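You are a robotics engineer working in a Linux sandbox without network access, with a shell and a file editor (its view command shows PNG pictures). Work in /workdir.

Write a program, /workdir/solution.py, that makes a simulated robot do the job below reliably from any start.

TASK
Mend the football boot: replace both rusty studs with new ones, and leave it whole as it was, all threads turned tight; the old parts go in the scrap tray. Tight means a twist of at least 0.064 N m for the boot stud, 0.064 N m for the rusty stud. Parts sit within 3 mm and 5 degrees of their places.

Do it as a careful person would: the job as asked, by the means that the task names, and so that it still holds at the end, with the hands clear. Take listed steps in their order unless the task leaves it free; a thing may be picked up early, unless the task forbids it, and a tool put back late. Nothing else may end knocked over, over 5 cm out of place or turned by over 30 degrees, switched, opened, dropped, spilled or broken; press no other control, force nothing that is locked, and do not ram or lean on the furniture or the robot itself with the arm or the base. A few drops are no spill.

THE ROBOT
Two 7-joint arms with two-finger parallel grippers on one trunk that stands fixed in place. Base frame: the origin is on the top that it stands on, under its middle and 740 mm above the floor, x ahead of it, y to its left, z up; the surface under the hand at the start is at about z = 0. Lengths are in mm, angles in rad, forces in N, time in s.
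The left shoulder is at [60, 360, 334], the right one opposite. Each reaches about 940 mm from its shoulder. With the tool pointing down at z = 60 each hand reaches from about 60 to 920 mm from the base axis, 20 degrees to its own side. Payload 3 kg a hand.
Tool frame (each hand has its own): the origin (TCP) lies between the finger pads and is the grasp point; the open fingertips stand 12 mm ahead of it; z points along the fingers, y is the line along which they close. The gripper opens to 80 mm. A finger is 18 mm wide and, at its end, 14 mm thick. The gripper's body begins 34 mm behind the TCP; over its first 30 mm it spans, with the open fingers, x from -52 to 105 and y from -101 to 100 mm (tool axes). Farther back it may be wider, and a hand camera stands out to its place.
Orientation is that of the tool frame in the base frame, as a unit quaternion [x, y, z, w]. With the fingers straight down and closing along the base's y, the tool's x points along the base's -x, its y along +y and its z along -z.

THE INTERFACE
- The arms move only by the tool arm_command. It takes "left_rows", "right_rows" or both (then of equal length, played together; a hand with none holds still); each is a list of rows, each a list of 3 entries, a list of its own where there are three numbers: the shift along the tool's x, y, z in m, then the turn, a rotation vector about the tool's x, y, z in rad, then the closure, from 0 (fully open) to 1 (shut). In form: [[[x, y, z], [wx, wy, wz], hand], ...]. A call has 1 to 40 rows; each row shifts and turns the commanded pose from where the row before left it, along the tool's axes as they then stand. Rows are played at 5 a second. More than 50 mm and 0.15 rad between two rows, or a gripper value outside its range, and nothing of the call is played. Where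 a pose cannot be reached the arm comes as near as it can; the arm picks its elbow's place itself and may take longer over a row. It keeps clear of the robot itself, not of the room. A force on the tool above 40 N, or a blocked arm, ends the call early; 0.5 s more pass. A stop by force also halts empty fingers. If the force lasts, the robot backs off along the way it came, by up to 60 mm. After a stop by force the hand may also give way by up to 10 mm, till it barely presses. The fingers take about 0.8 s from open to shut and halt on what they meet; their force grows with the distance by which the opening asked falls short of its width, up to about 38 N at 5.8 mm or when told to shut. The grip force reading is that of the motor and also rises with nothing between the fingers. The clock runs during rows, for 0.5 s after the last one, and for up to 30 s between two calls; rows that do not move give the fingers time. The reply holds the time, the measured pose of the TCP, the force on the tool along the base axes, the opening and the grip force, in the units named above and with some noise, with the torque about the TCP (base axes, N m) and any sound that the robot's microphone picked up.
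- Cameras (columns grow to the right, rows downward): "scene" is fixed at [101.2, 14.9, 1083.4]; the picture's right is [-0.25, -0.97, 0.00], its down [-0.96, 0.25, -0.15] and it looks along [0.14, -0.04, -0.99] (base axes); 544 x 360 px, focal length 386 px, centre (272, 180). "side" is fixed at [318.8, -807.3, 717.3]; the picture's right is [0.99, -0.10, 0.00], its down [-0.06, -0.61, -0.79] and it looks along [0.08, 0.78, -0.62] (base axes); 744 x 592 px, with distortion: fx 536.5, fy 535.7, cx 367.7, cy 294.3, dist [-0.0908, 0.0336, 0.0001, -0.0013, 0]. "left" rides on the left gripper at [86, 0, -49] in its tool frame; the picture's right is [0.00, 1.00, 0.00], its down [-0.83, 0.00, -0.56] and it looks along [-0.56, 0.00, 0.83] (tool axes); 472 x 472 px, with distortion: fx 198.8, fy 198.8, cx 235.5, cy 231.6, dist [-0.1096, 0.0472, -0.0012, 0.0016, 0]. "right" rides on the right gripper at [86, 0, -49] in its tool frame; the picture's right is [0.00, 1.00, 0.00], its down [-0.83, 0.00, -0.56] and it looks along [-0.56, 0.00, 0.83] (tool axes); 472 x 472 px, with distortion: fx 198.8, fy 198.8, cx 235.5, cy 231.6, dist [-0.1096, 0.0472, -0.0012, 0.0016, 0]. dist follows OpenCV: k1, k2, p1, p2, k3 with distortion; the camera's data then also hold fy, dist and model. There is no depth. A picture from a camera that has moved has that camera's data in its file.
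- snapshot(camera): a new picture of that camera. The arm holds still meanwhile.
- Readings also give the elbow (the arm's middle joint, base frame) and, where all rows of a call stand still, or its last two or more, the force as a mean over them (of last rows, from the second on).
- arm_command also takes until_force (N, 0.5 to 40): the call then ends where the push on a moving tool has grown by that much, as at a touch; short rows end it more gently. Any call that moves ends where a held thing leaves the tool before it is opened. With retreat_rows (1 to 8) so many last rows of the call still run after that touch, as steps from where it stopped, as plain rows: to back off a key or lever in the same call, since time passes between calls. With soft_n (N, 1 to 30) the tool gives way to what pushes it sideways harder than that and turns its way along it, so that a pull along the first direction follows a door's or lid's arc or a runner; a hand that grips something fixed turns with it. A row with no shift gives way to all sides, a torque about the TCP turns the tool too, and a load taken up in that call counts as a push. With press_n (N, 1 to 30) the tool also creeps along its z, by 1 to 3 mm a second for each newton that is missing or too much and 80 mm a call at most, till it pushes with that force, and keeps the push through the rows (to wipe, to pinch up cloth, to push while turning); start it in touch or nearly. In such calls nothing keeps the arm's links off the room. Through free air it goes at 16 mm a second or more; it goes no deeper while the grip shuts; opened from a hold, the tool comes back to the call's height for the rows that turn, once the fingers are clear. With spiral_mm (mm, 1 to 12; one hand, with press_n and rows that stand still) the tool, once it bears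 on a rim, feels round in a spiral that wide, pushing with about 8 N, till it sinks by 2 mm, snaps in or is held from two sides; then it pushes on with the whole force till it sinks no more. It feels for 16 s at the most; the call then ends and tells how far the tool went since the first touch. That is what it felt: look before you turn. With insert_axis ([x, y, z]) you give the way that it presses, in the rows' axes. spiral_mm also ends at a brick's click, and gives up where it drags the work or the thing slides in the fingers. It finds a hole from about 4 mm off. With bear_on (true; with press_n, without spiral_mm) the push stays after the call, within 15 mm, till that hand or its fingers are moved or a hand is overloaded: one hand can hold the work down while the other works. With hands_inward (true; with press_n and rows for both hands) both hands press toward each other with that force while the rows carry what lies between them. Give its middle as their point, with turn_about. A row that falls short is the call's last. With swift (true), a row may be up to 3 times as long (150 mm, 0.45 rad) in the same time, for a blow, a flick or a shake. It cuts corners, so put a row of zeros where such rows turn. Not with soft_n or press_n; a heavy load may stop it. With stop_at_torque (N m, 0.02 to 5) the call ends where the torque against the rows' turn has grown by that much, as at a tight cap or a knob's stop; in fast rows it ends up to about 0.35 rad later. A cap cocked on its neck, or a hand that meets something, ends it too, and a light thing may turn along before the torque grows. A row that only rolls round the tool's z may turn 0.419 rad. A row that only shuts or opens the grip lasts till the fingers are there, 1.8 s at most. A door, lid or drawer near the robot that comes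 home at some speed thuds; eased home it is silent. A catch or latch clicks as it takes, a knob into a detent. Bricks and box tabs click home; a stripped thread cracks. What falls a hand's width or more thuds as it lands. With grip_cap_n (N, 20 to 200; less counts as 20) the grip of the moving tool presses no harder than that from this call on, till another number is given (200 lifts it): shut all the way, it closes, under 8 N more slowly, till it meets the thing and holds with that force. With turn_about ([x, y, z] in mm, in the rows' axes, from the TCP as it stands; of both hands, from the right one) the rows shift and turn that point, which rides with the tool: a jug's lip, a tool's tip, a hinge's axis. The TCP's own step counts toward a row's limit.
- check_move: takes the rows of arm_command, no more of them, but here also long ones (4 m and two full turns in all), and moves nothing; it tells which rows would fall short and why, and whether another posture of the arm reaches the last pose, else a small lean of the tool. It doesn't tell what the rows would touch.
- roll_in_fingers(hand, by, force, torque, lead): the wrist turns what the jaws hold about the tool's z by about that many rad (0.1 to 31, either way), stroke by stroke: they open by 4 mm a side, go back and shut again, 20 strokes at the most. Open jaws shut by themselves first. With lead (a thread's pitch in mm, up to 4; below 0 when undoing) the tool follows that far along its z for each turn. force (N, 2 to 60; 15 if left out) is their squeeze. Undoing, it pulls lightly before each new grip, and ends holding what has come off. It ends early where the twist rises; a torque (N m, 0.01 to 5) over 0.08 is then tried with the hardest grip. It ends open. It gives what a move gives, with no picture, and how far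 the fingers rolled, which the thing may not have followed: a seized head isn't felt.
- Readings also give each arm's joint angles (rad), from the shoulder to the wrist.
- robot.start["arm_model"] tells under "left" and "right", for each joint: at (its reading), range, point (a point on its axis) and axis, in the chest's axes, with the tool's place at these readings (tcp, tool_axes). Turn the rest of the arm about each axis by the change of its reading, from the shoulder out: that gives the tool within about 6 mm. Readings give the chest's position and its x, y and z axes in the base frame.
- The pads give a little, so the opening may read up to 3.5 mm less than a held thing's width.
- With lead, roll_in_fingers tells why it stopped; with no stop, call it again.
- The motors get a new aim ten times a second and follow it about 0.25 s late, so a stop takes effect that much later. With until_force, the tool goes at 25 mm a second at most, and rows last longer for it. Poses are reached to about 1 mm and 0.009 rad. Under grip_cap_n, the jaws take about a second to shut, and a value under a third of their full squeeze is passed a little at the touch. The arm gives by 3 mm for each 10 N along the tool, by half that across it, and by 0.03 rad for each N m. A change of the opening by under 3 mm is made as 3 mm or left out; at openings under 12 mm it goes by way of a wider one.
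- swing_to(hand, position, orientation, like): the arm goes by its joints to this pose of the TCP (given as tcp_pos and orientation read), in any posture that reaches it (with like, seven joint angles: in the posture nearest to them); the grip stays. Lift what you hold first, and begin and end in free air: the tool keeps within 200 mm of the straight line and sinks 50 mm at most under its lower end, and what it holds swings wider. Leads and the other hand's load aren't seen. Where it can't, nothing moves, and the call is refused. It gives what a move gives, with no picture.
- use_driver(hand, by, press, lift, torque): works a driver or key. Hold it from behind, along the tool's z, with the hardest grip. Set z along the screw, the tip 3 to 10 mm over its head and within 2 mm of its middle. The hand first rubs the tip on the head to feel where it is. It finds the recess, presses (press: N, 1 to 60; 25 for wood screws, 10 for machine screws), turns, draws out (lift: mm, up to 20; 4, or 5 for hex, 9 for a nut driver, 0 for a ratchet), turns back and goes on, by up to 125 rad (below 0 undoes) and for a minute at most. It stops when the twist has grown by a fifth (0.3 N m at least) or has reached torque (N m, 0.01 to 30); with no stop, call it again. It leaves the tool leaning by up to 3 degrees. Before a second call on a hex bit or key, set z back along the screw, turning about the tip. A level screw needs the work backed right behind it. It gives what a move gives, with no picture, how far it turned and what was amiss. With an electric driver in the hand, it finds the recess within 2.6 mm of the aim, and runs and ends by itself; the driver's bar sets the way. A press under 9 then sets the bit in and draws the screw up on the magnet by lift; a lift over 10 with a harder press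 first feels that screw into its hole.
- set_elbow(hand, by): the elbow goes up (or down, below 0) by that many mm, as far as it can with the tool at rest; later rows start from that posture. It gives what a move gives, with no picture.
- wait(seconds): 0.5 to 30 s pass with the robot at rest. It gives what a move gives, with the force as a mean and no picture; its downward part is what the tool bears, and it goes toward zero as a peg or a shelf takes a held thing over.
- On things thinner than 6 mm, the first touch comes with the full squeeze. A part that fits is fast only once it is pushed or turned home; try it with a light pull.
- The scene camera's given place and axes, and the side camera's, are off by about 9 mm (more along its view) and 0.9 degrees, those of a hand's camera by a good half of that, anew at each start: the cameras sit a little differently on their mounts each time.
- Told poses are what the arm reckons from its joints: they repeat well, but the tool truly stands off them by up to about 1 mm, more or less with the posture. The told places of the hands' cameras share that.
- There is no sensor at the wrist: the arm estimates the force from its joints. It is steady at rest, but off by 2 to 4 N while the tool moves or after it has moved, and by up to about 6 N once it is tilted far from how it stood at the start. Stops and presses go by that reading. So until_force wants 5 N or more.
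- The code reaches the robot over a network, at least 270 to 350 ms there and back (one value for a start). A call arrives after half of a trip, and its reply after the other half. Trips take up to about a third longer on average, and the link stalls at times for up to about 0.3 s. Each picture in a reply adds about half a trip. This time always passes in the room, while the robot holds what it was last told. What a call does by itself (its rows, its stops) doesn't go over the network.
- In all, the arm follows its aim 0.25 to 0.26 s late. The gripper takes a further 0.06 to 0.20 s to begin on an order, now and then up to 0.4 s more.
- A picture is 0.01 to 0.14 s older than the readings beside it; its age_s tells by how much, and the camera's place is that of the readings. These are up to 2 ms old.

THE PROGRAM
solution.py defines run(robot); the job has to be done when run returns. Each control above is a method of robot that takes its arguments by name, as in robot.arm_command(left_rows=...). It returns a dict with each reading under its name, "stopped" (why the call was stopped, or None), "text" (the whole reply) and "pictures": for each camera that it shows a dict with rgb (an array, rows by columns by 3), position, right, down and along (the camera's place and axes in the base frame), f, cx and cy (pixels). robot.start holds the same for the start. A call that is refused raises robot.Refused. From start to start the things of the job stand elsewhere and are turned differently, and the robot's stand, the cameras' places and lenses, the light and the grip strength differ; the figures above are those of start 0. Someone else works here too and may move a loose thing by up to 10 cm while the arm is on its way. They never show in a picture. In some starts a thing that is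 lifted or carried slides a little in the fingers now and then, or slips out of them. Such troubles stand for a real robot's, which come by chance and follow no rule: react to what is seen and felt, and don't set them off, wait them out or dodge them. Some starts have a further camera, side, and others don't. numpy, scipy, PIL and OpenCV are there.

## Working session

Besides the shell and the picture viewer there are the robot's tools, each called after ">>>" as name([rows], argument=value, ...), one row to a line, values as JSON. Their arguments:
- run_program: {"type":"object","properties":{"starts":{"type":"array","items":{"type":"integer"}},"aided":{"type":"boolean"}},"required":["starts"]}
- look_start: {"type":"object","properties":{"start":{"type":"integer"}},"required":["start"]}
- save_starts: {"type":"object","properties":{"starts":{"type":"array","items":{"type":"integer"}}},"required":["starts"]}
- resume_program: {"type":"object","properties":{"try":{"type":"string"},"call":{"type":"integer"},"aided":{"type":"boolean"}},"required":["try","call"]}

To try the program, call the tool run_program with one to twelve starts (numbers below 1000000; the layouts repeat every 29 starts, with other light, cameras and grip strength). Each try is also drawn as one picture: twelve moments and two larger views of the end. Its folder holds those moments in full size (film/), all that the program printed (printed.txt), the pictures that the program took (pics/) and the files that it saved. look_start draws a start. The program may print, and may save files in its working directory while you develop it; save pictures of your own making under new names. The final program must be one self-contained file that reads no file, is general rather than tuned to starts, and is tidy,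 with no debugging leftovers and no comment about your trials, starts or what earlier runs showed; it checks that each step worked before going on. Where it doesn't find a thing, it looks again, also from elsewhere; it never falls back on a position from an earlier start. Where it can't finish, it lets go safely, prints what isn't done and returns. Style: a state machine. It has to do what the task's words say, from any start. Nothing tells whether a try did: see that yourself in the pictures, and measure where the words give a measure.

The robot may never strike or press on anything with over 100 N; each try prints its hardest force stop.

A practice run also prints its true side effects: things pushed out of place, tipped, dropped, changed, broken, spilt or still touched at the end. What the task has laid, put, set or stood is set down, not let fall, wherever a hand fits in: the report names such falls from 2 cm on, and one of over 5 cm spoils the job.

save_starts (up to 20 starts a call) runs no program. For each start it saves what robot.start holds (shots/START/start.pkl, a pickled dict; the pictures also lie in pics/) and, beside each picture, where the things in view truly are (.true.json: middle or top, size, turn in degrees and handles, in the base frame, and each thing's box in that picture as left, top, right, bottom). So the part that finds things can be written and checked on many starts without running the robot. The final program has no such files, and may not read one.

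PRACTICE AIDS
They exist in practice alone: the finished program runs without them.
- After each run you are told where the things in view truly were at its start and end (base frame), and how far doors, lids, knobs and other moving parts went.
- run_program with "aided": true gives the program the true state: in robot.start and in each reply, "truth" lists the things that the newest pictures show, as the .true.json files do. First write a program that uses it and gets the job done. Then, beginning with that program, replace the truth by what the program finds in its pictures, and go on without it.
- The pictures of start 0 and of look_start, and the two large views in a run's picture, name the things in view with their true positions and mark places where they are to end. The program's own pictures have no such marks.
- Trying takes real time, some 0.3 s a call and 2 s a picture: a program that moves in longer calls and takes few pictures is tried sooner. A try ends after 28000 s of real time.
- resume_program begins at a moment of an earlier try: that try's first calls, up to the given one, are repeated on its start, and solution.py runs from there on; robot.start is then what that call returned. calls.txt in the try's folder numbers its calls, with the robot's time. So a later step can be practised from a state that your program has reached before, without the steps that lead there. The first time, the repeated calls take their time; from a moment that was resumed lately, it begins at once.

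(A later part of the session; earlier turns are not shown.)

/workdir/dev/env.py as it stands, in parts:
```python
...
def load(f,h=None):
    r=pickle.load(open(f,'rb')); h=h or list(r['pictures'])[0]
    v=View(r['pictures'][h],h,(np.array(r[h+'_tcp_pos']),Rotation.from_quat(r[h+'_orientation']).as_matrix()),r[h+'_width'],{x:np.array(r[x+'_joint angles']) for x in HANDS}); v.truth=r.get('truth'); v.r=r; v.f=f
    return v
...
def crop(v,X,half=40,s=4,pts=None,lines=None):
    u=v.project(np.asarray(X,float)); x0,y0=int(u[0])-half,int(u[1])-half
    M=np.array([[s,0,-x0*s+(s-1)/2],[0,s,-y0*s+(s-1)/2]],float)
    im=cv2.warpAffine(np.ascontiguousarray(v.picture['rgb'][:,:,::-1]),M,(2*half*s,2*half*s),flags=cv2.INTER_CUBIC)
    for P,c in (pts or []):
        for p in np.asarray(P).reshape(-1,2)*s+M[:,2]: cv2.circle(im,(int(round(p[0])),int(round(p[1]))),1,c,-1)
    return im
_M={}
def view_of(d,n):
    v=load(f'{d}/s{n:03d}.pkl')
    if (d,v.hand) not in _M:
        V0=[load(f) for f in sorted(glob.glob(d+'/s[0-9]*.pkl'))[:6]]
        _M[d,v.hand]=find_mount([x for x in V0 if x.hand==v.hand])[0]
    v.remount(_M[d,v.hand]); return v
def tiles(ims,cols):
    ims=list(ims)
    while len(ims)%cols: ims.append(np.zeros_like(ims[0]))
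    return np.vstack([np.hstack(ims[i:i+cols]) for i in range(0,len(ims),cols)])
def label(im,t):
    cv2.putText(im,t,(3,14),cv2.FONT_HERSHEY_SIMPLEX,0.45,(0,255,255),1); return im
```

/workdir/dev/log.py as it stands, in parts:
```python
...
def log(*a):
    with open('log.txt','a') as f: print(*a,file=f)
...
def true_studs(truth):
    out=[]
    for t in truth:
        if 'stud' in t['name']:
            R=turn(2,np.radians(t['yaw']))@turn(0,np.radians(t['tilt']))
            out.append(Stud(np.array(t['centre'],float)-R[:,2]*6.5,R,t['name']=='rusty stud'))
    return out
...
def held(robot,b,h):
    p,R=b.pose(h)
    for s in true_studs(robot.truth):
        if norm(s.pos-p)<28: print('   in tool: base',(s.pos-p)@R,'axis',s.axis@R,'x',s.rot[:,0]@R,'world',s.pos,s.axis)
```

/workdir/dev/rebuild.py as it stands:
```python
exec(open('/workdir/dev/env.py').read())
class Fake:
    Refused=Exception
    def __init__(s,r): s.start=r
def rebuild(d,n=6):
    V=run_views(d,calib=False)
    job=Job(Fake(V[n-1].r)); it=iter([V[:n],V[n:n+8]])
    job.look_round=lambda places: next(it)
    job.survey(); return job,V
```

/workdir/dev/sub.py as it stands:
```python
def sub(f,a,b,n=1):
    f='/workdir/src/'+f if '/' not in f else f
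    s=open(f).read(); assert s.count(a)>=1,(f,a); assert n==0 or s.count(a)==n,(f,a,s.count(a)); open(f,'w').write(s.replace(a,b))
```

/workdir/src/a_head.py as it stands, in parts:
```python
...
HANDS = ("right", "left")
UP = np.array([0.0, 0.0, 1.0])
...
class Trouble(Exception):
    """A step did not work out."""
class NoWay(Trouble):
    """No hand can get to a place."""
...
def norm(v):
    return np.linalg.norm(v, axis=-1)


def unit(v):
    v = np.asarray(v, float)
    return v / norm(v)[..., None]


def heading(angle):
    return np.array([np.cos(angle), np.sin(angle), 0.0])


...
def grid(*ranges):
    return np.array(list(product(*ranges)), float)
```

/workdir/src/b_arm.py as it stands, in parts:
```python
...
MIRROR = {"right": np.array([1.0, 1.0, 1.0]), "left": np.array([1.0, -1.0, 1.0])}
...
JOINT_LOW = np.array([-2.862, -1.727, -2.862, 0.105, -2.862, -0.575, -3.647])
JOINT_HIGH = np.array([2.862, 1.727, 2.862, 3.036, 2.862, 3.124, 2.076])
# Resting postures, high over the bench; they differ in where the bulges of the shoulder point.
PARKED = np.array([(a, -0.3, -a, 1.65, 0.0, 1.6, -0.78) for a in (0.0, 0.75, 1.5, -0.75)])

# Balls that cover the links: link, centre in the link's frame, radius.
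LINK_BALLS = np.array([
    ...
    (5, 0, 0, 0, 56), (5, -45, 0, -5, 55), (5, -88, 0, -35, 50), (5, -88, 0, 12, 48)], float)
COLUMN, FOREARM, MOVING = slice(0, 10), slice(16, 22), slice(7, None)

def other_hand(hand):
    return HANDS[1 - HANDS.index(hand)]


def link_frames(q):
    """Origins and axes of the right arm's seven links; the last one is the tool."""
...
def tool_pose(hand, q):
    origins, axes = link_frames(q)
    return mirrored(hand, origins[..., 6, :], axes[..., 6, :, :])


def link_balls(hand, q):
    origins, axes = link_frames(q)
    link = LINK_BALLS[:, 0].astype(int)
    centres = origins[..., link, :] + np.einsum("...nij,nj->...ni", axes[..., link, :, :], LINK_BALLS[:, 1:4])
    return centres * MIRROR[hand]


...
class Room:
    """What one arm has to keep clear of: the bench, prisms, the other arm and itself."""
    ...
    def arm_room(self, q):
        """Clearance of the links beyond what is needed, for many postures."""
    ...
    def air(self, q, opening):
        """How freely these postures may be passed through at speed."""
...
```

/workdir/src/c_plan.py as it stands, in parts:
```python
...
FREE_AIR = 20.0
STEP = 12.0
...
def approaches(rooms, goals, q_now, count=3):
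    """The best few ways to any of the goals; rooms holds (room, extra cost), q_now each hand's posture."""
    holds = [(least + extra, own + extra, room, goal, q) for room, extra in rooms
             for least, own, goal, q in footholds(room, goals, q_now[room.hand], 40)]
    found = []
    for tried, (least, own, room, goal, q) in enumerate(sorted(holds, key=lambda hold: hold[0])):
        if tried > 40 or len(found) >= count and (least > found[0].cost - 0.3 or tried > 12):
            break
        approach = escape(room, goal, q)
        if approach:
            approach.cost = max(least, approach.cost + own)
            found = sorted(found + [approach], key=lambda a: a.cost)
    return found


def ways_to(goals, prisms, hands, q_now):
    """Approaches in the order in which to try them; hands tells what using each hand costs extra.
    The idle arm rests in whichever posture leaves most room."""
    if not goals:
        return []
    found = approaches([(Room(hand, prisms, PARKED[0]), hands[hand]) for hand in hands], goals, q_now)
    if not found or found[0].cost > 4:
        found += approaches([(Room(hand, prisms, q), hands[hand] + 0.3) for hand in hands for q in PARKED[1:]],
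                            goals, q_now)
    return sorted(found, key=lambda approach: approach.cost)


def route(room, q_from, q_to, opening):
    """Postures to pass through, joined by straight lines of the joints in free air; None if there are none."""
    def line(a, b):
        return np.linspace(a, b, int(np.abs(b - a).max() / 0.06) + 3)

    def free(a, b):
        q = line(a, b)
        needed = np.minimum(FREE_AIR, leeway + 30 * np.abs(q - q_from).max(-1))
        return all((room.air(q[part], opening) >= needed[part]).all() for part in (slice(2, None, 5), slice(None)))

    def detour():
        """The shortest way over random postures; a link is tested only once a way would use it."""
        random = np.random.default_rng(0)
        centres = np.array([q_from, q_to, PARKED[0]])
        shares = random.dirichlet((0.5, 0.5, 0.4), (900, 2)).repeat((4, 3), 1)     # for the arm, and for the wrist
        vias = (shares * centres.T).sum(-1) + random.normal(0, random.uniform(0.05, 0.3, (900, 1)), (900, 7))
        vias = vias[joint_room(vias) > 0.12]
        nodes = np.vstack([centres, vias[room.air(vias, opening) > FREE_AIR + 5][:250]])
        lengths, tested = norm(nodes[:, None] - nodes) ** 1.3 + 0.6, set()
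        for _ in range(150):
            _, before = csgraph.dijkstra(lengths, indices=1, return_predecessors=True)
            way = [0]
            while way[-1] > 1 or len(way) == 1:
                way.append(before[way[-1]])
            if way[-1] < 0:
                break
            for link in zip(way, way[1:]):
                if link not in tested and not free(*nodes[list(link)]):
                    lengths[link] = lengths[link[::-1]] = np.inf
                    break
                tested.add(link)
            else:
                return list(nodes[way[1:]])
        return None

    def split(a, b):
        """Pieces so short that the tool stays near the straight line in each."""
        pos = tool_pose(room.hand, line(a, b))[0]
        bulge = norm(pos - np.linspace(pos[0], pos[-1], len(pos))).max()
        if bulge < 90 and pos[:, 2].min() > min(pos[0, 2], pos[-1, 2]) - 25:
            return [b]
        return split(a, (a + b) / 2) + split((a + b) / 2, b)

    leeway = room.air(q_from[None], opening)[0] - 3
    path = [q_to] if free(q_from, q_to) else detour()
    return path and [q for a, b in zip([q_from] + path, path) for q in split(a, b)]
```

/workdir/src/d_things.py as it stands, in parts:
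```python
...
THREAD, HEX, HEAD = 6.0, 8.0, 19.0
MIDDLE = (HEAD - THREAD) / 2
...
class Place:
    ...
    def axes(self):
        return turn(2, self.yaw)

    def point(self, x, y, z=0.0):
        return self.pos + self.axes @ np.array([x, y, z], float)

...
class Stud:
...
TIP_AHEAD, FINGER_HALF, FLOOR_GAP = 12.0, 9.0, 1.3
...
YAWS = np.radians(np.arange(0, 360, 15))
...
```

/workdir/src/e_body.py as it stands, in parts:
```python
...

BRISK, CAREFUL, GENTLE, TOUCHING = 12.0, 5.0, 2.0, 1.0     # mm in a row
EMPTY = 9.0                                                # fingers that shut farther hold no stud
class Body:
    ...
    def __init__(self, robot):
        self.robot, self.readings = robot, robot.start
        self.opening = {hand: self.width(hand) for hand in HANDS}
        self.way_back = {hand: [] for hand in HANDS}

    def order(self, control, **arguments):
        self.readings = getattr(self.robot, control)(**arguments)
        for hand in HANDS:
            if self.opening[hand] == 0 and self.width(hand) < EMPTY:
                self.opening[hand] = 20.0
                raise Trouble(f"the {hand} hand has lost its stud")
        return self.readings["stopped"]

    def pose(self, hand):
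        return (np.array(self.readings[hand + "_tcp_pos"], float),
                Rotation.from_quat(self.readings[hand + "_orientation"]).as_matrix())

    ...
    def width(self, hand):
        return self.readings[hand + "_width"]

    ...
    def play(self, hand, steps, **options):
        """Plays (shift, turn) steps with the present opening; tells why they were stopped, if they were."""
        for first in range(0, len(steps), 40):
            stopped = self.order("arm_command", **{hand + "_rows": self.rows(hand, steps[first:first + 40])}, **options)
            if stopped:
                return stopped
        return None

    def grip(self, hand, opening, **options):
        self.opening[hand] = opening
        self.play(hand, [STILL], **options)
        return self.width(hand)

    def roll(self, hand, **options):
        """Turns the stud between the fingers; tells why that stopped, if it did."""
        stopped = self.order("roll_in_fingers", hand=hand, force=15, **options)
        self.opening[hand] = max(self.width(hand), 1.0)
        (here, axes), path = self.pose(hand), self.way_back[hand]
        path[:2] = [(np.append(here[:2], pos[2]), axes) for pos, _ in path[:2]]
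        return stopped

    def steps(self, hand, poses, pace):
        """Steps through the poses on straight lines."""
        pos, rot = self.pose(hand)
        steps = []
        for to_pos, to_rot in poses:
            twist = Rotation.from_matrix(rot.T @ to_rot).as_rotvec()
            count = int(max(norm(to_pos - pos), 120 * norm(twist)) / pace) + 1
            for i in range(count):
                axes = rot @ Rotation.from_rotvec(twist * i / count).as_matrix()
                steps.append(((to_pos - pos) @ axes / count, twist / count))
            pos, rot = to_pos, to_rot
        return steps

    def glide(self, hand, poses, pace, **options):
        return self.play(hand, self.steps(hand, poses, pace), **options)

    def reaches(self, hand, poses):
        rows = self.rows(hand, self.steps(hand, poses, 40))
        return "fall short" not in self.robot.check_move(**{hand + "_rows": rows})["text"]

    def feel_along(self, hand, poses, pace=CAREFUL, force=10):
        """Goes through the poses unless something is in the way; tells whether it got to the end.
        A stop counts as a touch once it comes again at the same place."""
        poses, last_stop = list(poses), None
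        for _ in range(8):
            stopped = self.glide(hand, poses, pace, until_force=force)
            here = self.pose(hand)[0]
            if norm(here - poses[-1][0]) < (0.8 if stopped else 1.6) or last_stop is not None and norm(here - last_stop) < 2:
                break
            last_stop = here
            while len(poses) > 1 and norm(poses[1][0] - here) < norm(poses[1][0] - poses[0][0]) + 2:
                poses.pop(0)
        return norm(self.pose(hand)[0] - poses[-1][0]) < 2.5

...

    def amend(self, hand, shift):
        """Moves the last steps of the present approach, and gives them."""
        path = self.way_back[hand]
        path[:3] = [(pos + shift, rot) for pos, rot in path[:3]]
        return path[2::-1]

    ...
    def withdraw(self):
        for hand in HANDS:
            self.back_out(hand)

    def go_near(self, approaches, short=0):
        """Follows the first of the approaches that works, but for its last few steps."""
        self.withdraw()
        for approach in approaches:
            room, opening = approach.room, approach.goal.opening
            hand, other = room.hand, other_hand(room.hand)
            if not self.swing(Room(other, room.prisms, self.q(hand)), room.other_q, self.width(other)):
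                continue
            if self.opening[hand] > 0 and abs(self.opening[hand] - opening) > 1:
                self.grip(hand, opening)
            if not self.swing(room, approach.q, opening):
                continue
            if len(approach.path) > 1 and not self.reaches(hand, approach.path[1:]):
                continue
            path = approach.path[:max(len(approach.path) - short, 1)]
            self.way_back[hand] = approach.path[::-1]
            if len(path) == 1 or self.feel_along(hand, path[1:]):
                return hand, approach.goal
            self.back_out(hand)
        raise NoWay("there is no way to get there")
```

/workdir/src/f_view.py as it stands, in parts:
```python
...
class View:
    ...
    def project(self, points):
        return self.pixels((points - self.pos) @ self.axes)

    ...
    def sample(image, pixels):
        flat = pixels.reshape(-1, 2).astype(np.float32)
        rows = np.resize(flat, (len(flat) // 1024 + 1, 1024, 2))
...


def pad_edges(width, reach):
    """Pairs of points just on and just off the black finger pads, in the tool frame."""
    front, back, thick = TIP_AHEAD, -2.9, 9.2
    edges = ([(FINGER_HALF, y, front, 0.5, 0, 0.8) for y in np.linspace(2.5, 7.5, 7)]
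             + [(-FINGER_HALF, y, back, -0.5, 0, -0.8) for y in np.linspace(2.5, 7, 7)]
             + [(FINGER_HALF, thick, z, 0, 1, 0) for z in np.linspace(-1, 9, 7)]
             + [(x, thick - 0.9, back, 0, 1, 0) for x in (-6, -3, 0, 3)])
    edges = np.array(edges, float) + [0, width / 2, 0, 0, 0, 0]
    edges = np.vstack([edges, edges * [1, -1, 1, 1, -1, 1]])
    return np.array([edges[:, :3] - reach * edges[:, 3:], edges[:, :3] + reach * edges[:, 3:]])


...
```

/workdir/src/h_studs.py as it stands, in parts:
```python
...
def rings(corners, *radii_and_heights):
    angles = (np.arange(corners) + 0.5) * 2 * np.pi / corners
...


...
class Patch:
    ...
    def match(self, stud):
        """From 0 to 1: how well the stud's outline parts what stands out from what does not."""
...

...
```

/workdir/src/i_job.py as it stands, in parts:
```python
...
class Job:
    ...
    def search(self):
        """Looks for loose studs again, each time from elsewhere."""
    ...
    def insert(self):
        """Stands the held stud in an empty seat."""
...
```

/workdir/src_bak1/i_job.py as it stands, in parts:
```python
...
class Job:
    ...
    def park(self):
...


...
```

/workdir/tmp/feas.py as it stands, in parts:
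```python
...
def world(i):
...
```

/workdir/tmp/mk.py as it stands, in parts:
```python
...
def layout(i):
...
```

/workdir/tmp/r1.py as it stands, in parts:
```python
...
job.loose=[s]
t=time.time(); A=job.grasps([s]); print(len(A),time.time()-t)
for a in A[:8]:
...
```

```bash
cd /workdir && export OMP_NUM_THREADS=1 && rm -rf src_bak3 && cp -r src src_bak3 && python3 - <<'E'
exec(open('/workdir/dev/sub.py').read())
# ---- route: two growing trees
s=open('src/c_plan.py').read()
a=s.index('def route(')
s=s[:a]+'''def route(room, q_from, q_to, opening):
    """Postures to pass through, joined by straight lines of the joints in free air; None if there are none."""
    def line(a, b):
        return np.linspace(a, b, int(np.abs(b - a).max() / 0.06) + 3)

    def advance(a, b):
        """How far the line from a to b runs in free air."""
        q = line(a, b)
        free = room.air(q, opening) >= np.minimum(FREE_AIR, leeway + 30 * np.abs(q - q_from).max(-1))
        return b if free.all() else q[max(free.argmin() - 2, 0)]

    def grow(tree, aim):
        path = min(tree, key=lambda path: norm(path[-1] - aim))
        end = advance(path[-1], aim)
        if norm(end - path[-1]) > 0.05:
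            tree.append(path + [end])
        return path + [end]

    def detour():
        """Grows trees of paths from both ends, toward random postures and toward each other, till they meet."""
        random, trees = np.random.default_rng(0), ([[q_from]], [[q_to]])
        for count in range(500):
            shares = random.dirichlet((0.5, 0.5, 0.4), 7)
            aim = (shares * np.array([q_from, q_to, PARKED[0]]).T).sum(-1) + random.normal(0, 0.1 + count / 1000, 7)
            path = grow(trees[count % 2], aim.clip(JOINT_LOW + 0.12, JOINT_HIGH - 0.12))
            other = grow(trees[1 - count % 2], path[-1])
            if other[-1] is path[-1]:
                return (path + other[-2::-1])[::1 - count % 2 * 2]
        return None

    def shortened(path):
        for far in range(len(path) - 1, 0, -1):
            if far == 1 or advance(path[0], path[far]) is path[far]:
                return [path[far]] + shortened(path[far:])
        return []

    def split(a, b):
        """Pieces so short that the tool stays near the straight line in each."""
        pos = tool_pose(room.hand, line(a, b))[0]
        bulge = norm(pos - np.linspace(pos[0], pos[-1], len(pos))).max()
        if bulge < 90 and pos[:, 2].min() > min(pos[0, 2], pos[-1, 2]) - 25:
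            return [b]
        return split(a, (a + b) / 2) + split((a + b) / 2, b)

    leeway = room.air(q_from[None], opening)[0] - 3
    vias = [q_to] if advance(q_from, q_to) is q_to else shortened(detour() or [])
    return [q for a, b in zip([q_from] + vias, vias) for q in split(a, b)] or None
'''
open('src/c_plan.py','w').write(s)
E
sed -i 's/^t=time.time(); A=job.grasps(\[s\]); print(len(A),time.time()-t)/t=time.time(); A=pickle.load(open("tmp\/A.pkl","rb")) if os.path.exists("tmp\/A.pkl") else job.grasps([s]); pickle.dump(A,open("tmp\/A.pkl","wb")); print(len(A),time.time()-t)/' tmp/r1.py
sed -i "s/^    print('   ',a.room.air.*/    if r: print(np.array(r), tool_pose(a.room.hand,np.array(r))[0].round())/; s/A\[:8\]/A[:3]/" tmp/r1.py; python3 tmp/r1.py
```

```text
9 26.75952124595642
left c8.3 False [ 162. -159.   16.] y-20 t49 o33 n22 [ 171. -113.  245.] [ 0.81 -0.15  0.63  2.54 -0.93  0.62 -1.19] air [23.3] route 2 0.0
[[ 0.41 -0.23  0.32  2.1  -0.46  1.11 -0.98]
 [ 0.81 -0.15  0.63  2.54 -0.93  0.62 -1.19]] [[ 496.   59.  450.]
 [ 171. -113.  245.]]
right c9.0 False [ 161. -157.   16.] y-13 t53 o30 n18 [ 161. -151.  216.] [ 1.56  0.18  0.45  2.84 -0.99  1.9   0.09] air [25.63] route None 5.7
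right c9.1 False [ 161. -156.   16.] y-13 t53 o29 n28 [  99. -180.  320.] [ 1.55  0.12  0.64  2.76 -0.71  2.34  0.19] air [23.11] route None 4.9
```

```bash
cd /workdir && export OMP_NUM_THREADS=1 && cat > tmp/r2.py <<'E'
exec(open('/workdir/dev/env.py').read())
A=pickle.load(open('tmp/A.pkl','rb'))
a=A[1]; room=a.room; q=a.q
for j in range(7):
    for s in (-1,1):
        L=q+np.outer(np.linspace(0,0.6,7)*s,np.eye(7)[j]); print(j+1,s,room.air(L,30).round(), (room.arm_room(L)+12).round())
print(link_frames(q)[0].round())
E
python3 tmp/r2.py
```

```text
1 -1 [ 26.  29.  18.  15.  -7. -11.  -7.] [43. 30. 18. 15. 24. 40. 34.]
1 1 [26. 13. 14.  8. 10. 14. 27.] [43. 56. 56. 56. 56. 56. 56.]
2 -1 [26. 22. 20.  9.  1. -5. -7.] [43. 32. 20.  9.  1. -5. -7.]
2 1 [ 26.   9. -12. -26. -44. -65. -72.] [ 43.  50.  33.  17.   1. -16. -31.]
3 -1 [26. 29. 19. 10. -3. -7. -4.] [43. 30. 19. 19. 31. 39. 20.]
3 1 [26. 12. 14.  8. 11. 16. 20.] [43. 49. 41. 35. 29. 24. 20.]
4 -1 [ 26.  -9. -34. -65. -55. -39. -43.] [ 43.  10. -21. -27. -24. -14.   2.]
4 1 [ 26.  -7. -11. -37. -64. -74. -98.] [ 43.  25. -10. -37. -64. -74. -98.]
5 -1 [ 26.  15.   5.  -5. -16. -27. -37.] [43. 42. 41. 38. 34. 30. 27.]
5 1 [ 26.  13.   1.  -8. -11. -10.  -7.] [43. 44. 30. 16.  7.  4.  8.]
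6 -1 [26. 19. 12.  6. -0. -5. -8.] [43. 43. 43. 43. 44. 44. 44.]
6 1 [26. 31. 36. 43. 44. 44. 39.] [43. 43. 44. 44. 44. 44. 39.]
7 -1 [26. 25. 25. 26. 27. 28. 30.] [43. 43. 43. 43. 43. 43. 43.]
7 1 [26. 26. 26. 25. 26. 28. 30.] [43. 43. 43. 43. 43. 43. 43.]
[[  60. -360.  334.]
 [  60. -360.  334.]
 [  60. -360.  334.]
 [  26. -229.  631.]
 [ -57. -118.  264.]
 [ -57. -118.  264.]
 [ 161. -151.  216.]]
```

```bash
cd /workdir && export OMP_NUM_THREADS=1 && cat > tmp/r3.py <<'E'
exec(open('/workdir/tmp/feas.py').read())
C=list(PARKED)+[np.array((a,-0.5,-a,1.75,0,1.9,-0.78)) for a in (0,0.75,1.5,-0.75)]
for q in C: print(q,tool_pose('right',q)[0].round(),tool_pose('right',q)[1][:,2].round(2),link_frames(q)[0][3:5].round().tolist())
for i in range(29):
    boot,tray,leaf,studs,pr=world(i)
    a=np.array([Room(h,pr(),PARKED[0]).air(np.array(C),80) for h in HANDS]).min(0)
    if a.min()<45: print(i,layout(i)[4],a.round())
print([ (i,layout(i)[4]) for i in range(29)])
E
python3 tmp/r3.py; ls runs/035_start74 | head -30 | tr '\n' ' '; ls runs/035_start74/film | head -3
```

```text
[ 0.   -0.3  -0.    1.65  0.    1.6  -0.78] [ 528. -360.  638.] [ 0.19  0.   -0.98] [[45.0, -360.0, 660.0], [402.0, -360.0, 825.0]]
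[ 0.75 -0.3  -0.75  1.65  0.    1.6  -0.78] [ 551. -403.  596.] [ 0.11  0.2  -0.97] [[72.0, -425.0, 654.0], [441.0, -445.0, 787.0]]
[ 1.5  -0.3  -1.5   1.65  0.    1.6  -0.78] [ 594. -407.  491.] [-0.09  0.29 -0.95] [[136.0, -453.0, 638.0], [524.0, -470.0, 695.0]]
[-0.75 -0.3   0.75  1.65  0.    1.6  -0.78] [ 551. -317.  596.] [ 0.11 -0.2  -0.97] [[72.0, -295.0, 654.0], [441.0, -275.0, 787.0]]
[ 0.   -0.5   0.    1.75  0.    1.9  -0.78] [ 406. -360.  643.] [-0.01  0.   -1.  ] [[-19.0, -360.0, 651.0], [319.0, -360.0, 850.0]]
[ 0.75 -0.5  -0.75  1.75  0.    1.9  -0.78] [ 445. -422.  584.] [-0.15  0.32 -0.94] [[26.0, -468.0, 640.0], [389.0, -496.0, 789.0]]
[ 1.5  -0.5  -1.5   1.75  0.    1.9  -0.78] [ 507. -414.  442.] [-0.46  0.42 -0.78] [[132.0, -512.0, 614.0], [524.0, -521.0, 639.0]]
[-0.75 -0.5   0.75  1.75  0.    1.9  -0.78] [ 445. -298.  584.] [-0.15 -0.32 -0.94] [[26.0, -252.0, 640.0], [389.0, -224.0, 789.0]]
1 [-104.0, 816.0, -640.0, 750.0] [49. 49. 49. 49. 49. 49. 13. 49.]
2 [-54.0, 866.0, -490.0, 900.0] [   7.  -57.  -84.   49.    7.  -98. -137.   49.]
3 [-54.0, 866.0, -790.0, 600.0] [ 49.  49.  26.  49.  49.  12. -27.  49.]
4 [-54.0, 866.0, -590.0, 800.0] [ 49.  43.  16.  49.  49.   2. -37.  49.]
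8 [-54.0, 866.0, -790.0, 600.0] [ 49.  49.  26.  49.  49.  12. -27.  49.]
12 [-54.0, 866.0, -790.0, 600.0] [ 49.  49.  26.  49.  49.  12. -27.  49.]
14 [-54.0, 866.0, -740.0, 650.0] [49. 49. 49. 49. 49. 49. 23. 49.]
15 [-54.0, 866.0, -590.0, 800.0] [ 49.  43.  16.  49.  49.   2. -37.  49.]
16 [-366.0, 554.0, -700.0, 690.0] [ -50.  -81. -138.  -78.   49.    2. -116.    9.]
17 [-54.0, 866.0, -640.0, 750.0] [49. 49. 49. 49. 49. 49. 13. 49.]
20 [-54.0, 866.0, -790.0, 600.0] [ 49.  49.  26.  49.  49.  12. -27.  49.]
21 [-54.0, 866.0, -890.0, 500.0] [  17.  -47.  -74.   49.   17.  -88. -127.   49.]
23 [-54.0, 866.0, -590.0, 800.0] [ 49.  43.  16.  49.  49.   2. -37.  49.]
24 [-54.0, 866.0, -740.0, 650.0] [49. 49. 49. 49. 49. 49. 23. 49.]
25 [-104.0, 816.0, -740.0, 650.0] [49. 49. 49. 49. 49. 49. 23. 49.]
26 [-154.0, 766.0, -740.0, 650.0] [49. 49. 49. 49. 49. 49. 23. 49.]
27 [-54.0, 866.0, -590.0, 800.0] [ 49.  43.  16.  49.  49.   2. -37.  49.]
[(0, [-54.0, 866.0, -690.0, 700.0]), (1, [-104.0, 816.0, -640.0, 750.0]), (2, [-54.0, 866.0, -490.0, 900.0]), (3, [-54.0, 866.0, -790.0, 600.0]), (4, [-54.0, 866.0, -590.0, 800.0]), (5, [-54.0, 866.0, -690.0, 700.0]), (6, [-104.0, 816.0, -690.0, 700.0]), (7, [-54.0, 866.0, -690.0, 700.0]), (8, [-54.0, 866.0, -790.0, 600.0]), (9, [-54.0, 866.0, -690.0, 700.0]), (10, [-54.0, 866.0, -690.0, 700.0]), (11, [-54.0, 866.0, -690.0, 700.0]), (12, [-54.0, 866.0, -790.0, 600.0]), (13, [-54.0, 866.0, -690.0, 700.0]), (14, [-54.0, 866.0, -740.0, 650.0]), (15, [-54.0, 866.0, -590.0, 800.0]), (16, [-366.0, 554.0, -700.0, 690.0]), (17, [-54.0, 866.0, -640.0, 750.0]), (18, [-54.0, 866.0, -690.0, 700.0]), (19, [-54.0, 866.0, -690.0, 700.0]), (20, [-54.0, 866.0, -790.0, 600.0]), (21, [-54.0, 866.0, -890.0, 500.0]), (22, [-54.0, 866.0, -690.0, 700.0]), (23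, [-54.0, 866.0, -590.0, 800.0]), (24, [-54.0, 866.0, -740.0, 650.0]), (25, [-104.0, 816.0, -740.0, 650.0]), (26, [-154.0, 766.0, -740.0, 650.0]), (27, [-54.0, 866.0, -590.0, 800.0]), (28, [-54.0, 866.0, -690.0, 700.0])]
calls.txt film film.png log.txt pics printed.txt s003.pkl s005.pkl s007.pkl s010.pkl s012.pkl s014.pkl s023.pkl s025.pkl s063.pkl s065.pkl s077.pkl s083.pkl s084.pkl solution.py 00_0s.png
01_13s.png
02_30s.png
```

```bash
cd /workdir && export OMP_NUM_THREADS=1 && python3 - <<'E'
exec(open('/workdir/dev/sub.py').read())
sub('b_arm.py','''# Resting postures, high over the bench; they differ in where the bulges of the shoulder point.
PARKED = np.array([(a, -0.3, -a, 1.65, 0.0, 1.6, -0.78) for a in (0.0, 0.75, 1.5, -0.75)])
''','''# Resting postures, high over the bench; they differ in where the bulges of the shoulder point.
PARKED = np.array([(a, -0.3, -a, 1.65, 0.0, 1.6, -0.78) for a in (0.0, -0.75, 0.75, 1.5)]
                  + [(0.0, -0.5, 0.0, 1.75, 0.0, 1.9, -0.78)])
''')
sub('b_arm.py','COLUMN, FOREARM, MOVING = slice(0, 10), slice(16, 22), slice(7, None)','COLUMN, FOREARM, MOVING, OUTER = slice(0, 10), slice(16, 22), slice(7, None), slice(10, None)')
sub('c_plan.py','''        if approach:
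            approach.cost''','''        if approach and route(room, q_now[room.hand], approach.q, goal.opening):
            approach.cost''')
sub('c_plan.py','''def ways_to(goals''','''def rests(hand, prisms):
    """The resting postures that have room, or else the one that has most."""
    air = Room(hand, prisms, PARKED[0]).air(PARKED, 30.0)
    return PARKED[air >= min(air.max(), FREE_AIR + 10)]


def ways_to(goals''')
sub('c_plan.py','''    found = approaches([(Room(hand, prisms, PARKED[0]), hands[hand]) for hand in hands], goals, q_now)
    if not found or found[0].cost > 4:
        found += approaches([(Room(hand, prisms, q), hands[hand] + 0.3) for hand in hands for q in PARKED[1:]],
                            goals, q_now)
''','''    rooms = [[Room(hand, prisms, q) for q in rests(other_hand(hand), prisms)] for hand in hands]
    found = approaches([(each[0], hands[each[0].hand]) for each in rooms], goals, q_now)
    if not found or found[0].cost > 4:
        found += approaches([(room, hands[room.hand] + 0.3) for each in rooms for room in each[1:]], goals, q_now)
''')
sub('c_plan.py','for count in range(500):','for count in range(200):')
sub('c_plan.py','0.1 + count / 1000','0.1 + count / 400')

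# ---- body
sub('e_body.py','12.0, 5.0, 2.0, 1.0','12.0, 4.0, 2.0, 1.0')
sub('e_body.py','''        self.way_back = {hand: [] for hand in HANDS}
''','''        self.way_back = {hand: [] for hand in HANDS}           # the poses of the last approach, from its goal on
        self.rolled = dict.fromkeys(HANDS, 0.0)                # how far the hand has rolled since then
''')
s=open('src/e_body.py').read()
a=s.index('    def roll(self'); b=s.index('    def steps(self')
s=s[:a]+'''    def roll(self, hand, **options):
        """Turns the stud between the fingers; tells why that stopped, if it did."""
        wrist = self.q(hand)[6]
        stopped = self.order("roll_in_fingers", hand=hand, force=15, **options)
        self.rolled[hand] += MIRROR[hand][1] * (self.q(hand)[6] - wrist)
        self.opening[hand] = max(self.width(hand), 1.0)
        return stopped

'''+s[b:]
a=s.index('    def feel_along(self'); b=s.index('    def amend(self')
s=s[:a]+'''    def ahead(self, hand, poses):
        """Those poses of a path that the tool has not passed yet; the last one at least."""
        here = self.pose(hand)[0]
        nearest = int(np.argmin([norm(pos - here) for pos, _ in poses]))
        if nearest + 1 < len(poses):
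            last, following = poses[nearest][0], poses[nearest + 1][0]
            nearest += int(norm(following - here) < norm(following - last) + 2)
        return poses[nearest:]

    def feel_along(self, hand, poses, pace=CAREFUL, force=10, within=2.5):
        """Goes through the poses unless something is in the way; tells whether it got to the end.
        A stop counts as a touch once it comes again at the same place."""
        end, last_stop = poses[-1][0], None
        for _ in range(6):
            stopped = self.glide(hand, poses, pace, until_force=force)
            here = self.pose(hand)[0]
            if norm(here - end) < (0.8 if stopped else 1.6) or last_stop is not None and norm(here - last_stop) < 2:
                break
            last_stop, poses = here, self.ahead(hand, poses)
        return norm(self.pose(hand)[0] - end) < within

    def move_to(self, hand, pos, pace=GENTLE, force=8):
        return self.feel_along(hand, [(pos, self.pose(hand)[1])], pace, force)

    def swing(self, room, q, opening):
        """Takes the arm to a posture through free air; tells whether it got there. A refused swing is halved,
        and where the arm takes another posture than the one asked for, the rest of the way is planned anew."""
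        hand, vias = room.hand, []
        if np.abs(q - self.q(hand)).max() < 0.02:
            return True
        for _ in range(16):
            vias = vias or route(room, self.q(hand), q, opening)
            if not vias:
                break
            pos, rot = tool_pose(hand, vias[0])
            try:
                if self.order("swing_to", hand=hand, position=pos.tolist(), like=vias[0].tolist(),
                              orientation=Rotation.from_matrix(rot).as_quat().tolist()):
                    break
            except self.robot.Refused:
                if np.abs(vias[0] - self.q(hand)).max() < 0.3:
                    break
                vias.insert(0, (vias[0] + self.q(hand)) / 2)
                continue
            if len(vias) == 1:
                return norm(link_balls(hand, q) - link_balls(hand, self.q(hand)))[OUTER].max() < 80
            vias = vias[1:] if np.abs(vias[0] - self.q(hand)).max() < 0.3 else []
        return False

    def rise(self, hand):
        """Draws the hand straight up from a seat and takes back its roll; tells whether it came free."""
        if not self.move_to(hand, np.append(self.pose(hand)[0][:2], self.way_back[hand][2][0][2]), GENTLE, 12):
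            return False
        count = int(abs(self.rolled[hand]) / 0.15) + 1
        self.play(hand, [((0, 0, 0), (0, 0, -self.rolled[hand] / count))] * count)
        self.rolled[hand] = 0.0
        return True

    def back_out(self, hand):
        """Leaves the way it came, or a little beside that way where the arm is stuck on it."""
        path = self.way_back[hand]
        if self.rolled[hand] and not self.rise(hand):
            raise Trouble(f"the {hand} hand does not come off the seat")
        asides = [0 * UP] + [size * heading(angle) for size in (3, 6) for angle in YAWS[::4]]
        while path and norm(self.pose(hand)[0] - path[-1][0]) > STEP - 3:
            if not asides:
                raise Trouble(f"the {hand} hand is caught on something")
            aside, (here, axes) = asides.pop(0), self.pose(hand)
            rest = [(pos + aside, rot) for pos, rot in self.ahead(hand, path)]
            if not aside.any():
                self.feel_along(hand, rest, force=15)
            elif self.reaches(hand, [(here + aside, axes)] + rest):
                self.feel_along(hand, [(here + aside, axes)] + rest, force=15)
        self.way_back[hand] = []

'''+s[b:]
a=s.index('    def go_near(self')
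s=s[:a]+'''    def park(self, hand, prisms, q):
        self.swing(Room(hand, prisms, self.q(other_hand(hand))), q, self.width(hand))

    def go_near(self, approaches, short=0):
        """Follows the first of the approaches that works, but for its last few steps."""
        self.withdraw()
        for approach in approaches:
            hand, prisms, opening = approach.room.hand, approach.room.prisms, approach.goal.opening
            self.park(other_hand(hand), prisms, approach.room.other_q)
            if self.opening[hand] > 0 and abs(self.opening[hand] - opening) > 1:
                self.grip(hand, opening)
            if not self.swing(Room(hand, prisms, self.q(other_hand(hand))), approach.q, opening):
                continue
            if len(approach.path) > 1 and not self.reaches(hand, approach.path[1:]):
                continue
            path = approach.path[:max(len(approach.path) - short, 1)]
            self.way_back[hand] = approach.path[::-1]
            if len(path) == 1 or self.feel_along(hand, path[1:], within=6):
                return hand, approach.goal
            self.back_out(hand)
        raise NoWay("there is no way to get there")
'''
open('src/e_body.py','w').write(s)
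E
cat > tmp/t4.py <<'E'
exec(open('/workdir/dev/env.py').read())
import re
def find_tip(view, stud):
    pos, rot = view.pose
    axis = rot @ stud.axis
    side = rot[:, 1]
    ahead = unit(np.cross(axis, side)); 
    angles = np.radians(np.arange(-135, 136, 15))
    ahead = ahead*np.sign(ahead@rot[:,2])
    ring = np.outer(np.sin(angles), side) - np.outer(np.cos(angles), ahead)
    tip = pos + rot @ (stud.pos + HEAD * stud.axis)
    slides = grid(np.arange(-12, 12.1, 0.25), np.arange(-2, 2.1, 0.25)) @ [ahead, side]
    middle, inner, outer = (view.sample(view.light, view.project(tip + slides[:, None] + radius * ring)) for radius in (1.5, 3.2, 5.2))
    score = np.clip(inner - outer, -0.3, 0.3).mean(1) - np.hstack([middle, inner]).std(1) + 0.05*(inner-outer).mean(1)
    return slides[score.argmax()] @ rot, score.max(), score[norm(slides-slides[score.argmax()])>3].max()
for d in sorted(glob.glob('runs/03[45]_start*')):
    L=open(d+'/log.txt').read().split('\n')
    for i,l in enumerate(L):
        if 'before lowering' in l and '[ 0.98' in l.split('true')[0] and 'near' in L[i-2] and re.search(r' t7[5-9] ',L[i-2]):
            n=int(re.match(r'\[(\d+)',L[i-1]).group(1)); v=view_of(d,n)
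            m,ax,tm,tax=[np.array(x.split(),float) for x in re.findall(r'\[([^\]]*)\]',l)]
            R=np.column_stack([[0,1,0],np.cross(ax,[0,1,0]),ax]); s=Stud(m-MIDDLE*ax,R)
            sl,sc,s2=find_tip(v,s)
            ah=unit(np.cross(ax,[0,1,0]))
            tb=tm-MIDDLE*tax
            print(d[5:],n,'found %.1f %.1f'%(sl@ah,sl[1]),'true base %.1f %.1f'%((tb-s.pos)@ah,(tb-s.pos)[1]),'mid %.1f'%((tm-m)@ah),'axial %.1f'%((tm-m)@ax),'sc %.2f %.2f'%(sc,s2))
E
python3 tmp/t4.py
```

```text
034_start33 99 found 1.8 -0.8 true base 0.2 -0.5 mid 0.2 axial 2.0 sc 0.30 0.10
034_start57 291 found 2.3 0.3 true base 0.2 0.2 mid 0.2 axial -1.1 sc 0.31 0.01
034_start57 327 found 2.0 -0.0 true base -0.6 0.1 mid -0.6 axial -0.3 sc 0.32 0.01
034_start58 185 found 0.8 0.5 true base -0.5 -0.2 mid -0.6 axial -0.8 sc 0.32 0.07
035_start59 136 found 1.5 -0.7 true base -0.5 -0.8 mid -0.5 axial -1.2 sc 0.29 0.08
035_start60 149 found 11.0 -0.5 true base 8.0 -0.2 mid 8.4 axial -0.1 sc 0.23 0.02
035_start62 106 found 4.8 0.5 true base 1.6 -0.7 mid 2.0 axial 1.8 sc 0.24 0.11
035_start62 159 found 1.5 0.2 true base -0.1 0.0 mid 0.0 axial 1.9 sc 0.27 0.09
035_start62 209 found 2.8 0.2 true base 0.3 -0.4 mid 0.3 axial 1.6 sc 0.27 0.11
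035_start62 259 found 4.8 0.2 true base 2.1 -0.4 mid 2.2 axial 1.6 sc 0.24 0.08
035_start62 364 found 9.5 0.5 true base 7.3 0.1 mid 7.6 axial -0.1 sc 0.16 0.06
035_start62 494 found 9.0 -0.3 true base 7.0 -0.7 mid 6.5 axial 0.8 sc 0.15 0.09
035_start64 121 found 1.5 -0.2 true base 0.2 -1.0 mid 0.1 axial -1.0 sc 0.32 0.01
035_start67 160 found 9.8 1.0 true base 7.6 -0.4 mid 7.4 axial -1.4 sc 0.16 0.10
035_start67 257 found 4.3 -0.2 true base -0.2 0.1 mid 0.2 axial 2.6 sc 0.32 0.04
035_start67 422 found -7.3 1.3 true base -5.0 -0.1 mid -6.3 axial 2.0 sc 0.16 0.15
035_start71 148 found 2.5 -0.8 true base 0.3 -0.4 mid 0.3 axial 0.3 sc 0.31 0.10
035_start71 202 found 2.3 -0.5 true base -0.7 -0.8 mid -0.5 axial 0.6 sc 0.32 0.07
035_start77 149 found 1.0 0.2 true base 0.1 -0.4 mid 0.3 axial -1.6 sc 0.32 0.02
035_start77 281 found 3.5 -0.8 true base -0.0 0.1 mid -0.0 axial 2.4 sc 0.29 0.09
035_start83 159 found 2.0 0.3 true base 0.2 -0.2 mid 0.2 axial 1.4 sc 0.33 0.01
035_start83 210 found 1.3 0.0 true base 0.2 0.2 mid 0.3 axial -0.5 sc 0.33 0.01
035_start83 309 found 2.0 -0.0 true base 0.4 -0.3 mid 0.5 axial 2.0 sc 0.33 0.02
```

```bash
cd /workdir && export OMP_NUM_THREADS=1 && cat > tmp/t5.py <<'E'
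exec(open('/workdir/dev/env.py').read())
import re
out=[]
for d,n in [('034_start57',291),('035_start62',159),('035_start71',148),('035_start77',149),('035_start83',210),('035_start67',422)]:
    v=view_of('runs/'+d,n); p,R=v.pose
    s=min(true_studs(v.truth),key=lambda s:norm(s.middle-p))
    P=[(v.project(s.pos+rings(24,(4,19))@s.rot.T),(0,0,255)),(v.project(s.pos+rings(24,(7.4,9))@s.rot.T),(0,255,0)),(v.project(p+pad_edges(v.width,0)[0]@R.T),(255,255,0))]
    out.append(label(crop(v,p+R@[5,0,8],33,6,P),d[-2:]+str(_M['runs/'+d,v.hand].round(1))))
    print([t for t in v.truth if 'stud' in t['name'] and norm(np.array(t['centre'])-p)<20])
cv2.imwrite('tmp/a.png',tiles(out,3))
E
python3 tmp/t5.py | cut -c1-330
```

```text
[{'name': 'boot stud', 'centre': [275.0, -74.0, 167.0], 'size': [18.0, 16.0, 25.0], 'yaw': 89.0, 'tilt': 1, 'foot_top_z': [154.0, 179.0]}]
[{'name': 'boot stud', 'centre': [276.0, 26.0, 170.0], 'size': [18.0, 16.0, 25.0], 'yaw': -89.0, 'tilt': 1, 'foot_top_z': [157.0, 182.0]}]
[{'name': 'boot stud', 'centre': [276.0, -73.0, 169.0], 'size': [18.0, 16.0, 25.0], 'yaw': -165.0, 'tilt': 0, 'foot_top_z': [156.0, 181.0]}]
[{'name': 'boot stud', 'centre': [276.0, -75.0, 166.0], 'size': [18.0, 16.0, 25.0], 'yaw': -75.0, 'tilt': 2, 'foot_top_z': [153.0, 179.0]}]
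[{'name': 'boot stud', 'centre': [227.0, -124.0, 167.0], 'size': [18.0, 16.0, 25.0], 'yaw': -135.0, 'tilt': 0, 'foot_top_z': [155.0, 180.0]}]
[{'name': 'boot stud', 'centre': [278.0, -80.0, 170.0], 'size': [18.0, 16.0, 25.0], 'yaw': 41.0, 'tilt': 13, 'foot_top_z': [156.0, 185.0]}]
```

View /workdir/tmp/a.png

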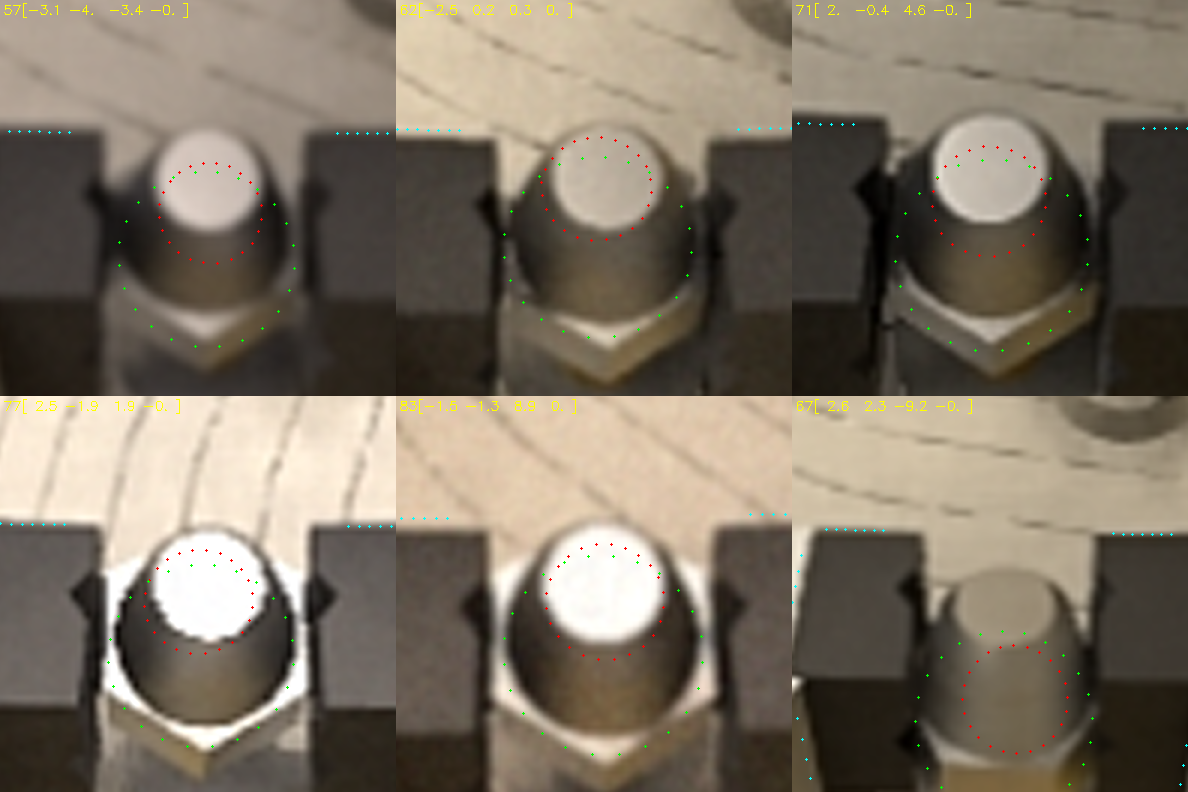

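```bash
cd /workdir && export OMP_NUM_THREADS=1 && cat > tmp/t6.py <<'E'
exec(open('/workdir/dev/env.py').read())
import re
M=[];E=[]
for d in sorted(glob.glob('runs/03[45]_start*')):
    L=open(d+'/log.txt').read().split('\n'); last=None
    for i,l in enumerate(L):
        if l.startswith('  seats'):
            M+= [np.array(x.split(','),float) for x in re.findall(r'array\(\[([^\]]*)\]',l)]
        m=re.match(r'\[(\d+)\] snap',l)
        if m: last=int(m.group(1))
        m=re.match(r'  fit (\S+) \[([^\]]*)\].*err \[([^\]]*)\]',l)
        if m and float(m.group(1))>0.72:
            e=np.array(m.group(3).split(),float); p=np.array(m.group(2).split(),float)
            if norm(e)<6:
                v=load(f'{d}/s{last:03d}.pkl'); s=unit(p-v.pos); right=unit(np.cross(v.axes[:,1],s)); down=np.cross(s,right)
                E.append((e@right,e@down,norm(p-v.pos),np.degrees(np.arctan2(s@v.axes[:,1],s@v.axes[:,2]))))
M=np.array(M);E=np.array(E)
print(len(M),M.mean(0),M.std(0))
for lo,hi in((0,125),(125,160),(160,300)):
    k=(E[:,2]>lo)&(E[:,2]<=hi); print(lo,hi,k.sum(),E[k].mean(0),E[k].std(0))
E
python3 tmp/t6.py
```

```text
36 [-0.36 -1.07  1.39  0.  ] [2.41 3.04 5.74 0.01]
0 125 21 [ -0.13  -0.14 115.05  12.37] [0.74 1.62 5.14 1.12]
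125 160 135 [ -0.12  -1.52 139.86  -6.03] [0.61 0.66 1.75 7.94]
160 300 2 [ -1.22  -2.14 170.86 -17.93] [0.48 0.44 8.94 7.34]
```

```bash
cd /workdir && export OMP_NUM_THREADS=1 && python3 - <<'E'
exec(open('/workdir/dev/sub.py').read())
sub('f_view.py','''    front, back, thick = TIP_AHEAD, -2.9, 9.2
    edges = ([(FINGER_HALF, y, front, 0.5, 0, 0.8) for y in np.linspace(2.5, 7.5, 7)]
             + [(-FINGER_HALF, y, back, -0.5, 0, -0.8) for y in np.linspace(2.5, 7, 7)]
             + [(FINGER_HALF, thick, z, 0, 1, 0) for z in np.linspace(-1, 9, 7)]
             + [(x, thick - 0.9, back, 0, 1, 0) for x in (-6, -3, 0, 3)])
''','''    near, far, front, back, thick = 8.1, -9.9, 10.8, -4.1, 9.2
    edges = ([(near, y, front, 0.5, 0, 0.8) for y in np.linspace(2.5, 7.5, 7)]
             + [(far, y, back, -0.5, 0, -0.8) for y in np.linspace(2.5, 7, 7)]
             + [(near, thick, z, 0, 1, 0) for z in np.linspace(-2, 8, 7)]
             + [(x, thick - 0.9, back, 0, 1, 0) for x in (-7, -4, -1, 2)])
''')
s=open('src/h_studs.py').read()
s+='''

def slide_in_fingers(view, held):
    """How far a stud that is held from the side has slid, in the tool frame, and how clearly the picture tells.
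    Its flat tip is brighter than the cone below it."""
    pos, rot = view.pose
    ways = np.array([unit(np.cross(held.axis, [0, 1, 0])), [0, 1, 0]])
    angles = np.radians(np.arange(45, 316, 15))
    ring = np.column_stack([np.cos(angles), np.sin(angles)]) @ ways
    slides = grid(np.arange(-12, 12.1, 0.25), np.arange(-2, 2.1, 0.25)) @ ways
    tips = held.pos + HEAD * held.axis + slides[:, None]
    middle, inner, outer = (view.sample(view.light, view.project(pos + (tips + radius * ring) @ rot.T))
                            for radius in (1.5, 3.4, 5.0))
    scores = np.tanh(2.5 * (inner - outer)).mean(1) - 2.5 * np.hstack([middle, inner]).std(1)
    return slides[scores.argmax()], scores.max()
'''
open('src/h_studs.py','w').write(s)
s=open('tmp/t4.py').read()
s=s[:s.index('def find_tip')]+s[s.index('for d in sorted'):]
s=s.replace("sl,sc,s2=find_tip(v,s)","sl,sc=slide_in_fingers(v,s); s2=0")
s=s.replace("and 'near' in L[i-2] and re.search(r' t7[5-9] ',L[i-2])","and [x for x in L[:i] if x.startswith('##')][-1].startswith('## insert')")
open('tmp/t4.py','w').write(s)
E
python3 tmp/t4.py | awk '{print $1,$2,$4,$5,"| true",$8,$9,"ax",$13,"| e",$4-$11,$5-$9,"sc",$15}' | column -c 170
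```

```text
bash: column: command not found
```

```bash
cd /workdir && export OMP_NUM_THREADS=1 && python3 tmp/t4.py | awk '{print substr($1,10),$2,"mid",$11,"e",$4-$11,$5-$9,"sc",$15}' | paste - - -
```

```text
33 99 mid 0.2 e 0.1 -0.3 sc 0.81	57 291 mid 0.2 e 0.3 0 sc 0.77	57 327 mid -0.6 e 1.1 -0.1 sc 0.78
58 185 mid -0.6 e -0.2 1 sc 0.85	59 136 mid -0.5 e 0.5 0 sc 0.75	59 140 mid 1.1 e -0.1 0.2 sc 0.76
60 149 mid 8.4 e 1.1 0 sc 0.53	60 153 mid 8.7 e 0.3 -0.4 sc 0.67	60 159 mid 9.8 e -4.8 0.8 sc 0.73
62 106 mid 2.0 e 1.3 1.2 sc 0.62	62 112 mid 0.2 e 0.6 1 sc 0.75	62 118 mid 1.2 e 0.1 0.6 sc 0.73
62 159 mid 0.0 e 0.3 0.2 sc 0.71	62 163 mid -0.0 e 0.5 0.4 sc 0.70	62 169 mid 0.1 e 0.2 0.6 sc 0.69
62 209 mid 0.3 e 1 0.6 sc 0.72	62 214 mid -0.3 e 0.8 0.3 sc 0.76	62 219 mid 0.4 e 0.1 0.4 sc 0.75
62 259 mid 2.2 e 1.1 0.6 sc 0.61	62 263 mid 2.0 e 1.3 -0.2 sc 0.60	62 364 mid 7.6 e 0.4 0.4 sc 0.39
62 368 mid 7.7 e 0.3 0.4 sc 0.40	62 373 mid 7.5 e 0 0.8 sc 0.59	62 494 mid 6.5 e 1 0.5 sc 0.35
62 498 mid 6.6 e 0.4 0.9 sc 0.48	64 121 mid 0.1 e -0.1 0.8 sc 0.77	67 160 mid 7.4 e 0.9 1.6 sc 0.37
67 164 mid 7.6 e 0.7 1.5 sc 0.35	67 170 mid 8.3 e -1.5 0.9 sc 0.80	67 257 mid 0.2 e 2.3 -0.3 sc 0.81
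67 422 mid -6.3 e 4.3 0.9 sc 0.35	67 426 mid -6.1 e 4.3 1.4 sc 0.38	67 431 mid -6.3 e 4.3 1.6 sc 0.37
71 148 mid 0.3 e 1 -0.4 sc 0.84	71 152 mid -0.1 e 1.1 0 sc 0.86	71 158 mid 0.5 e 1 0.4 sc 0.83
71 202 mid -0.5 e 1.3 0.6 sc 0.83	71 207 mid -0.3 e 0.6 -0.1 sc 0.86	71 212 mid -0.5 e 1 0.6 sc 0.85
77 149 mid 0.3 e -0.8 0.6 sc 0.81	77 153 mid 0.1 e -0.4 0.5 sc 0.76	77 281 mid -0.0 e 2 -0.6 sc 0.78
77 286 mid 0.9 e 1.4 -0.4 sc 0.80	83 159 mid 0.2 e 0.3 0.4 sc 0.86	83 164 mid -0.1 e 0.1 0.1 sc 0.85
83 170 mid -0.1 e 0.1 -0.1 sc 0.86	83 210 mid 0.3 e -0.6 -0.2 sc 0.84	83 309 mid 0.5 e -0.2 0.3 sc 0.86
83 314 mid 0.3 e 0.2 -0.1 sc 0.86	83 320 mid 0.5 e 0 -0.4 sc 0.86	
```

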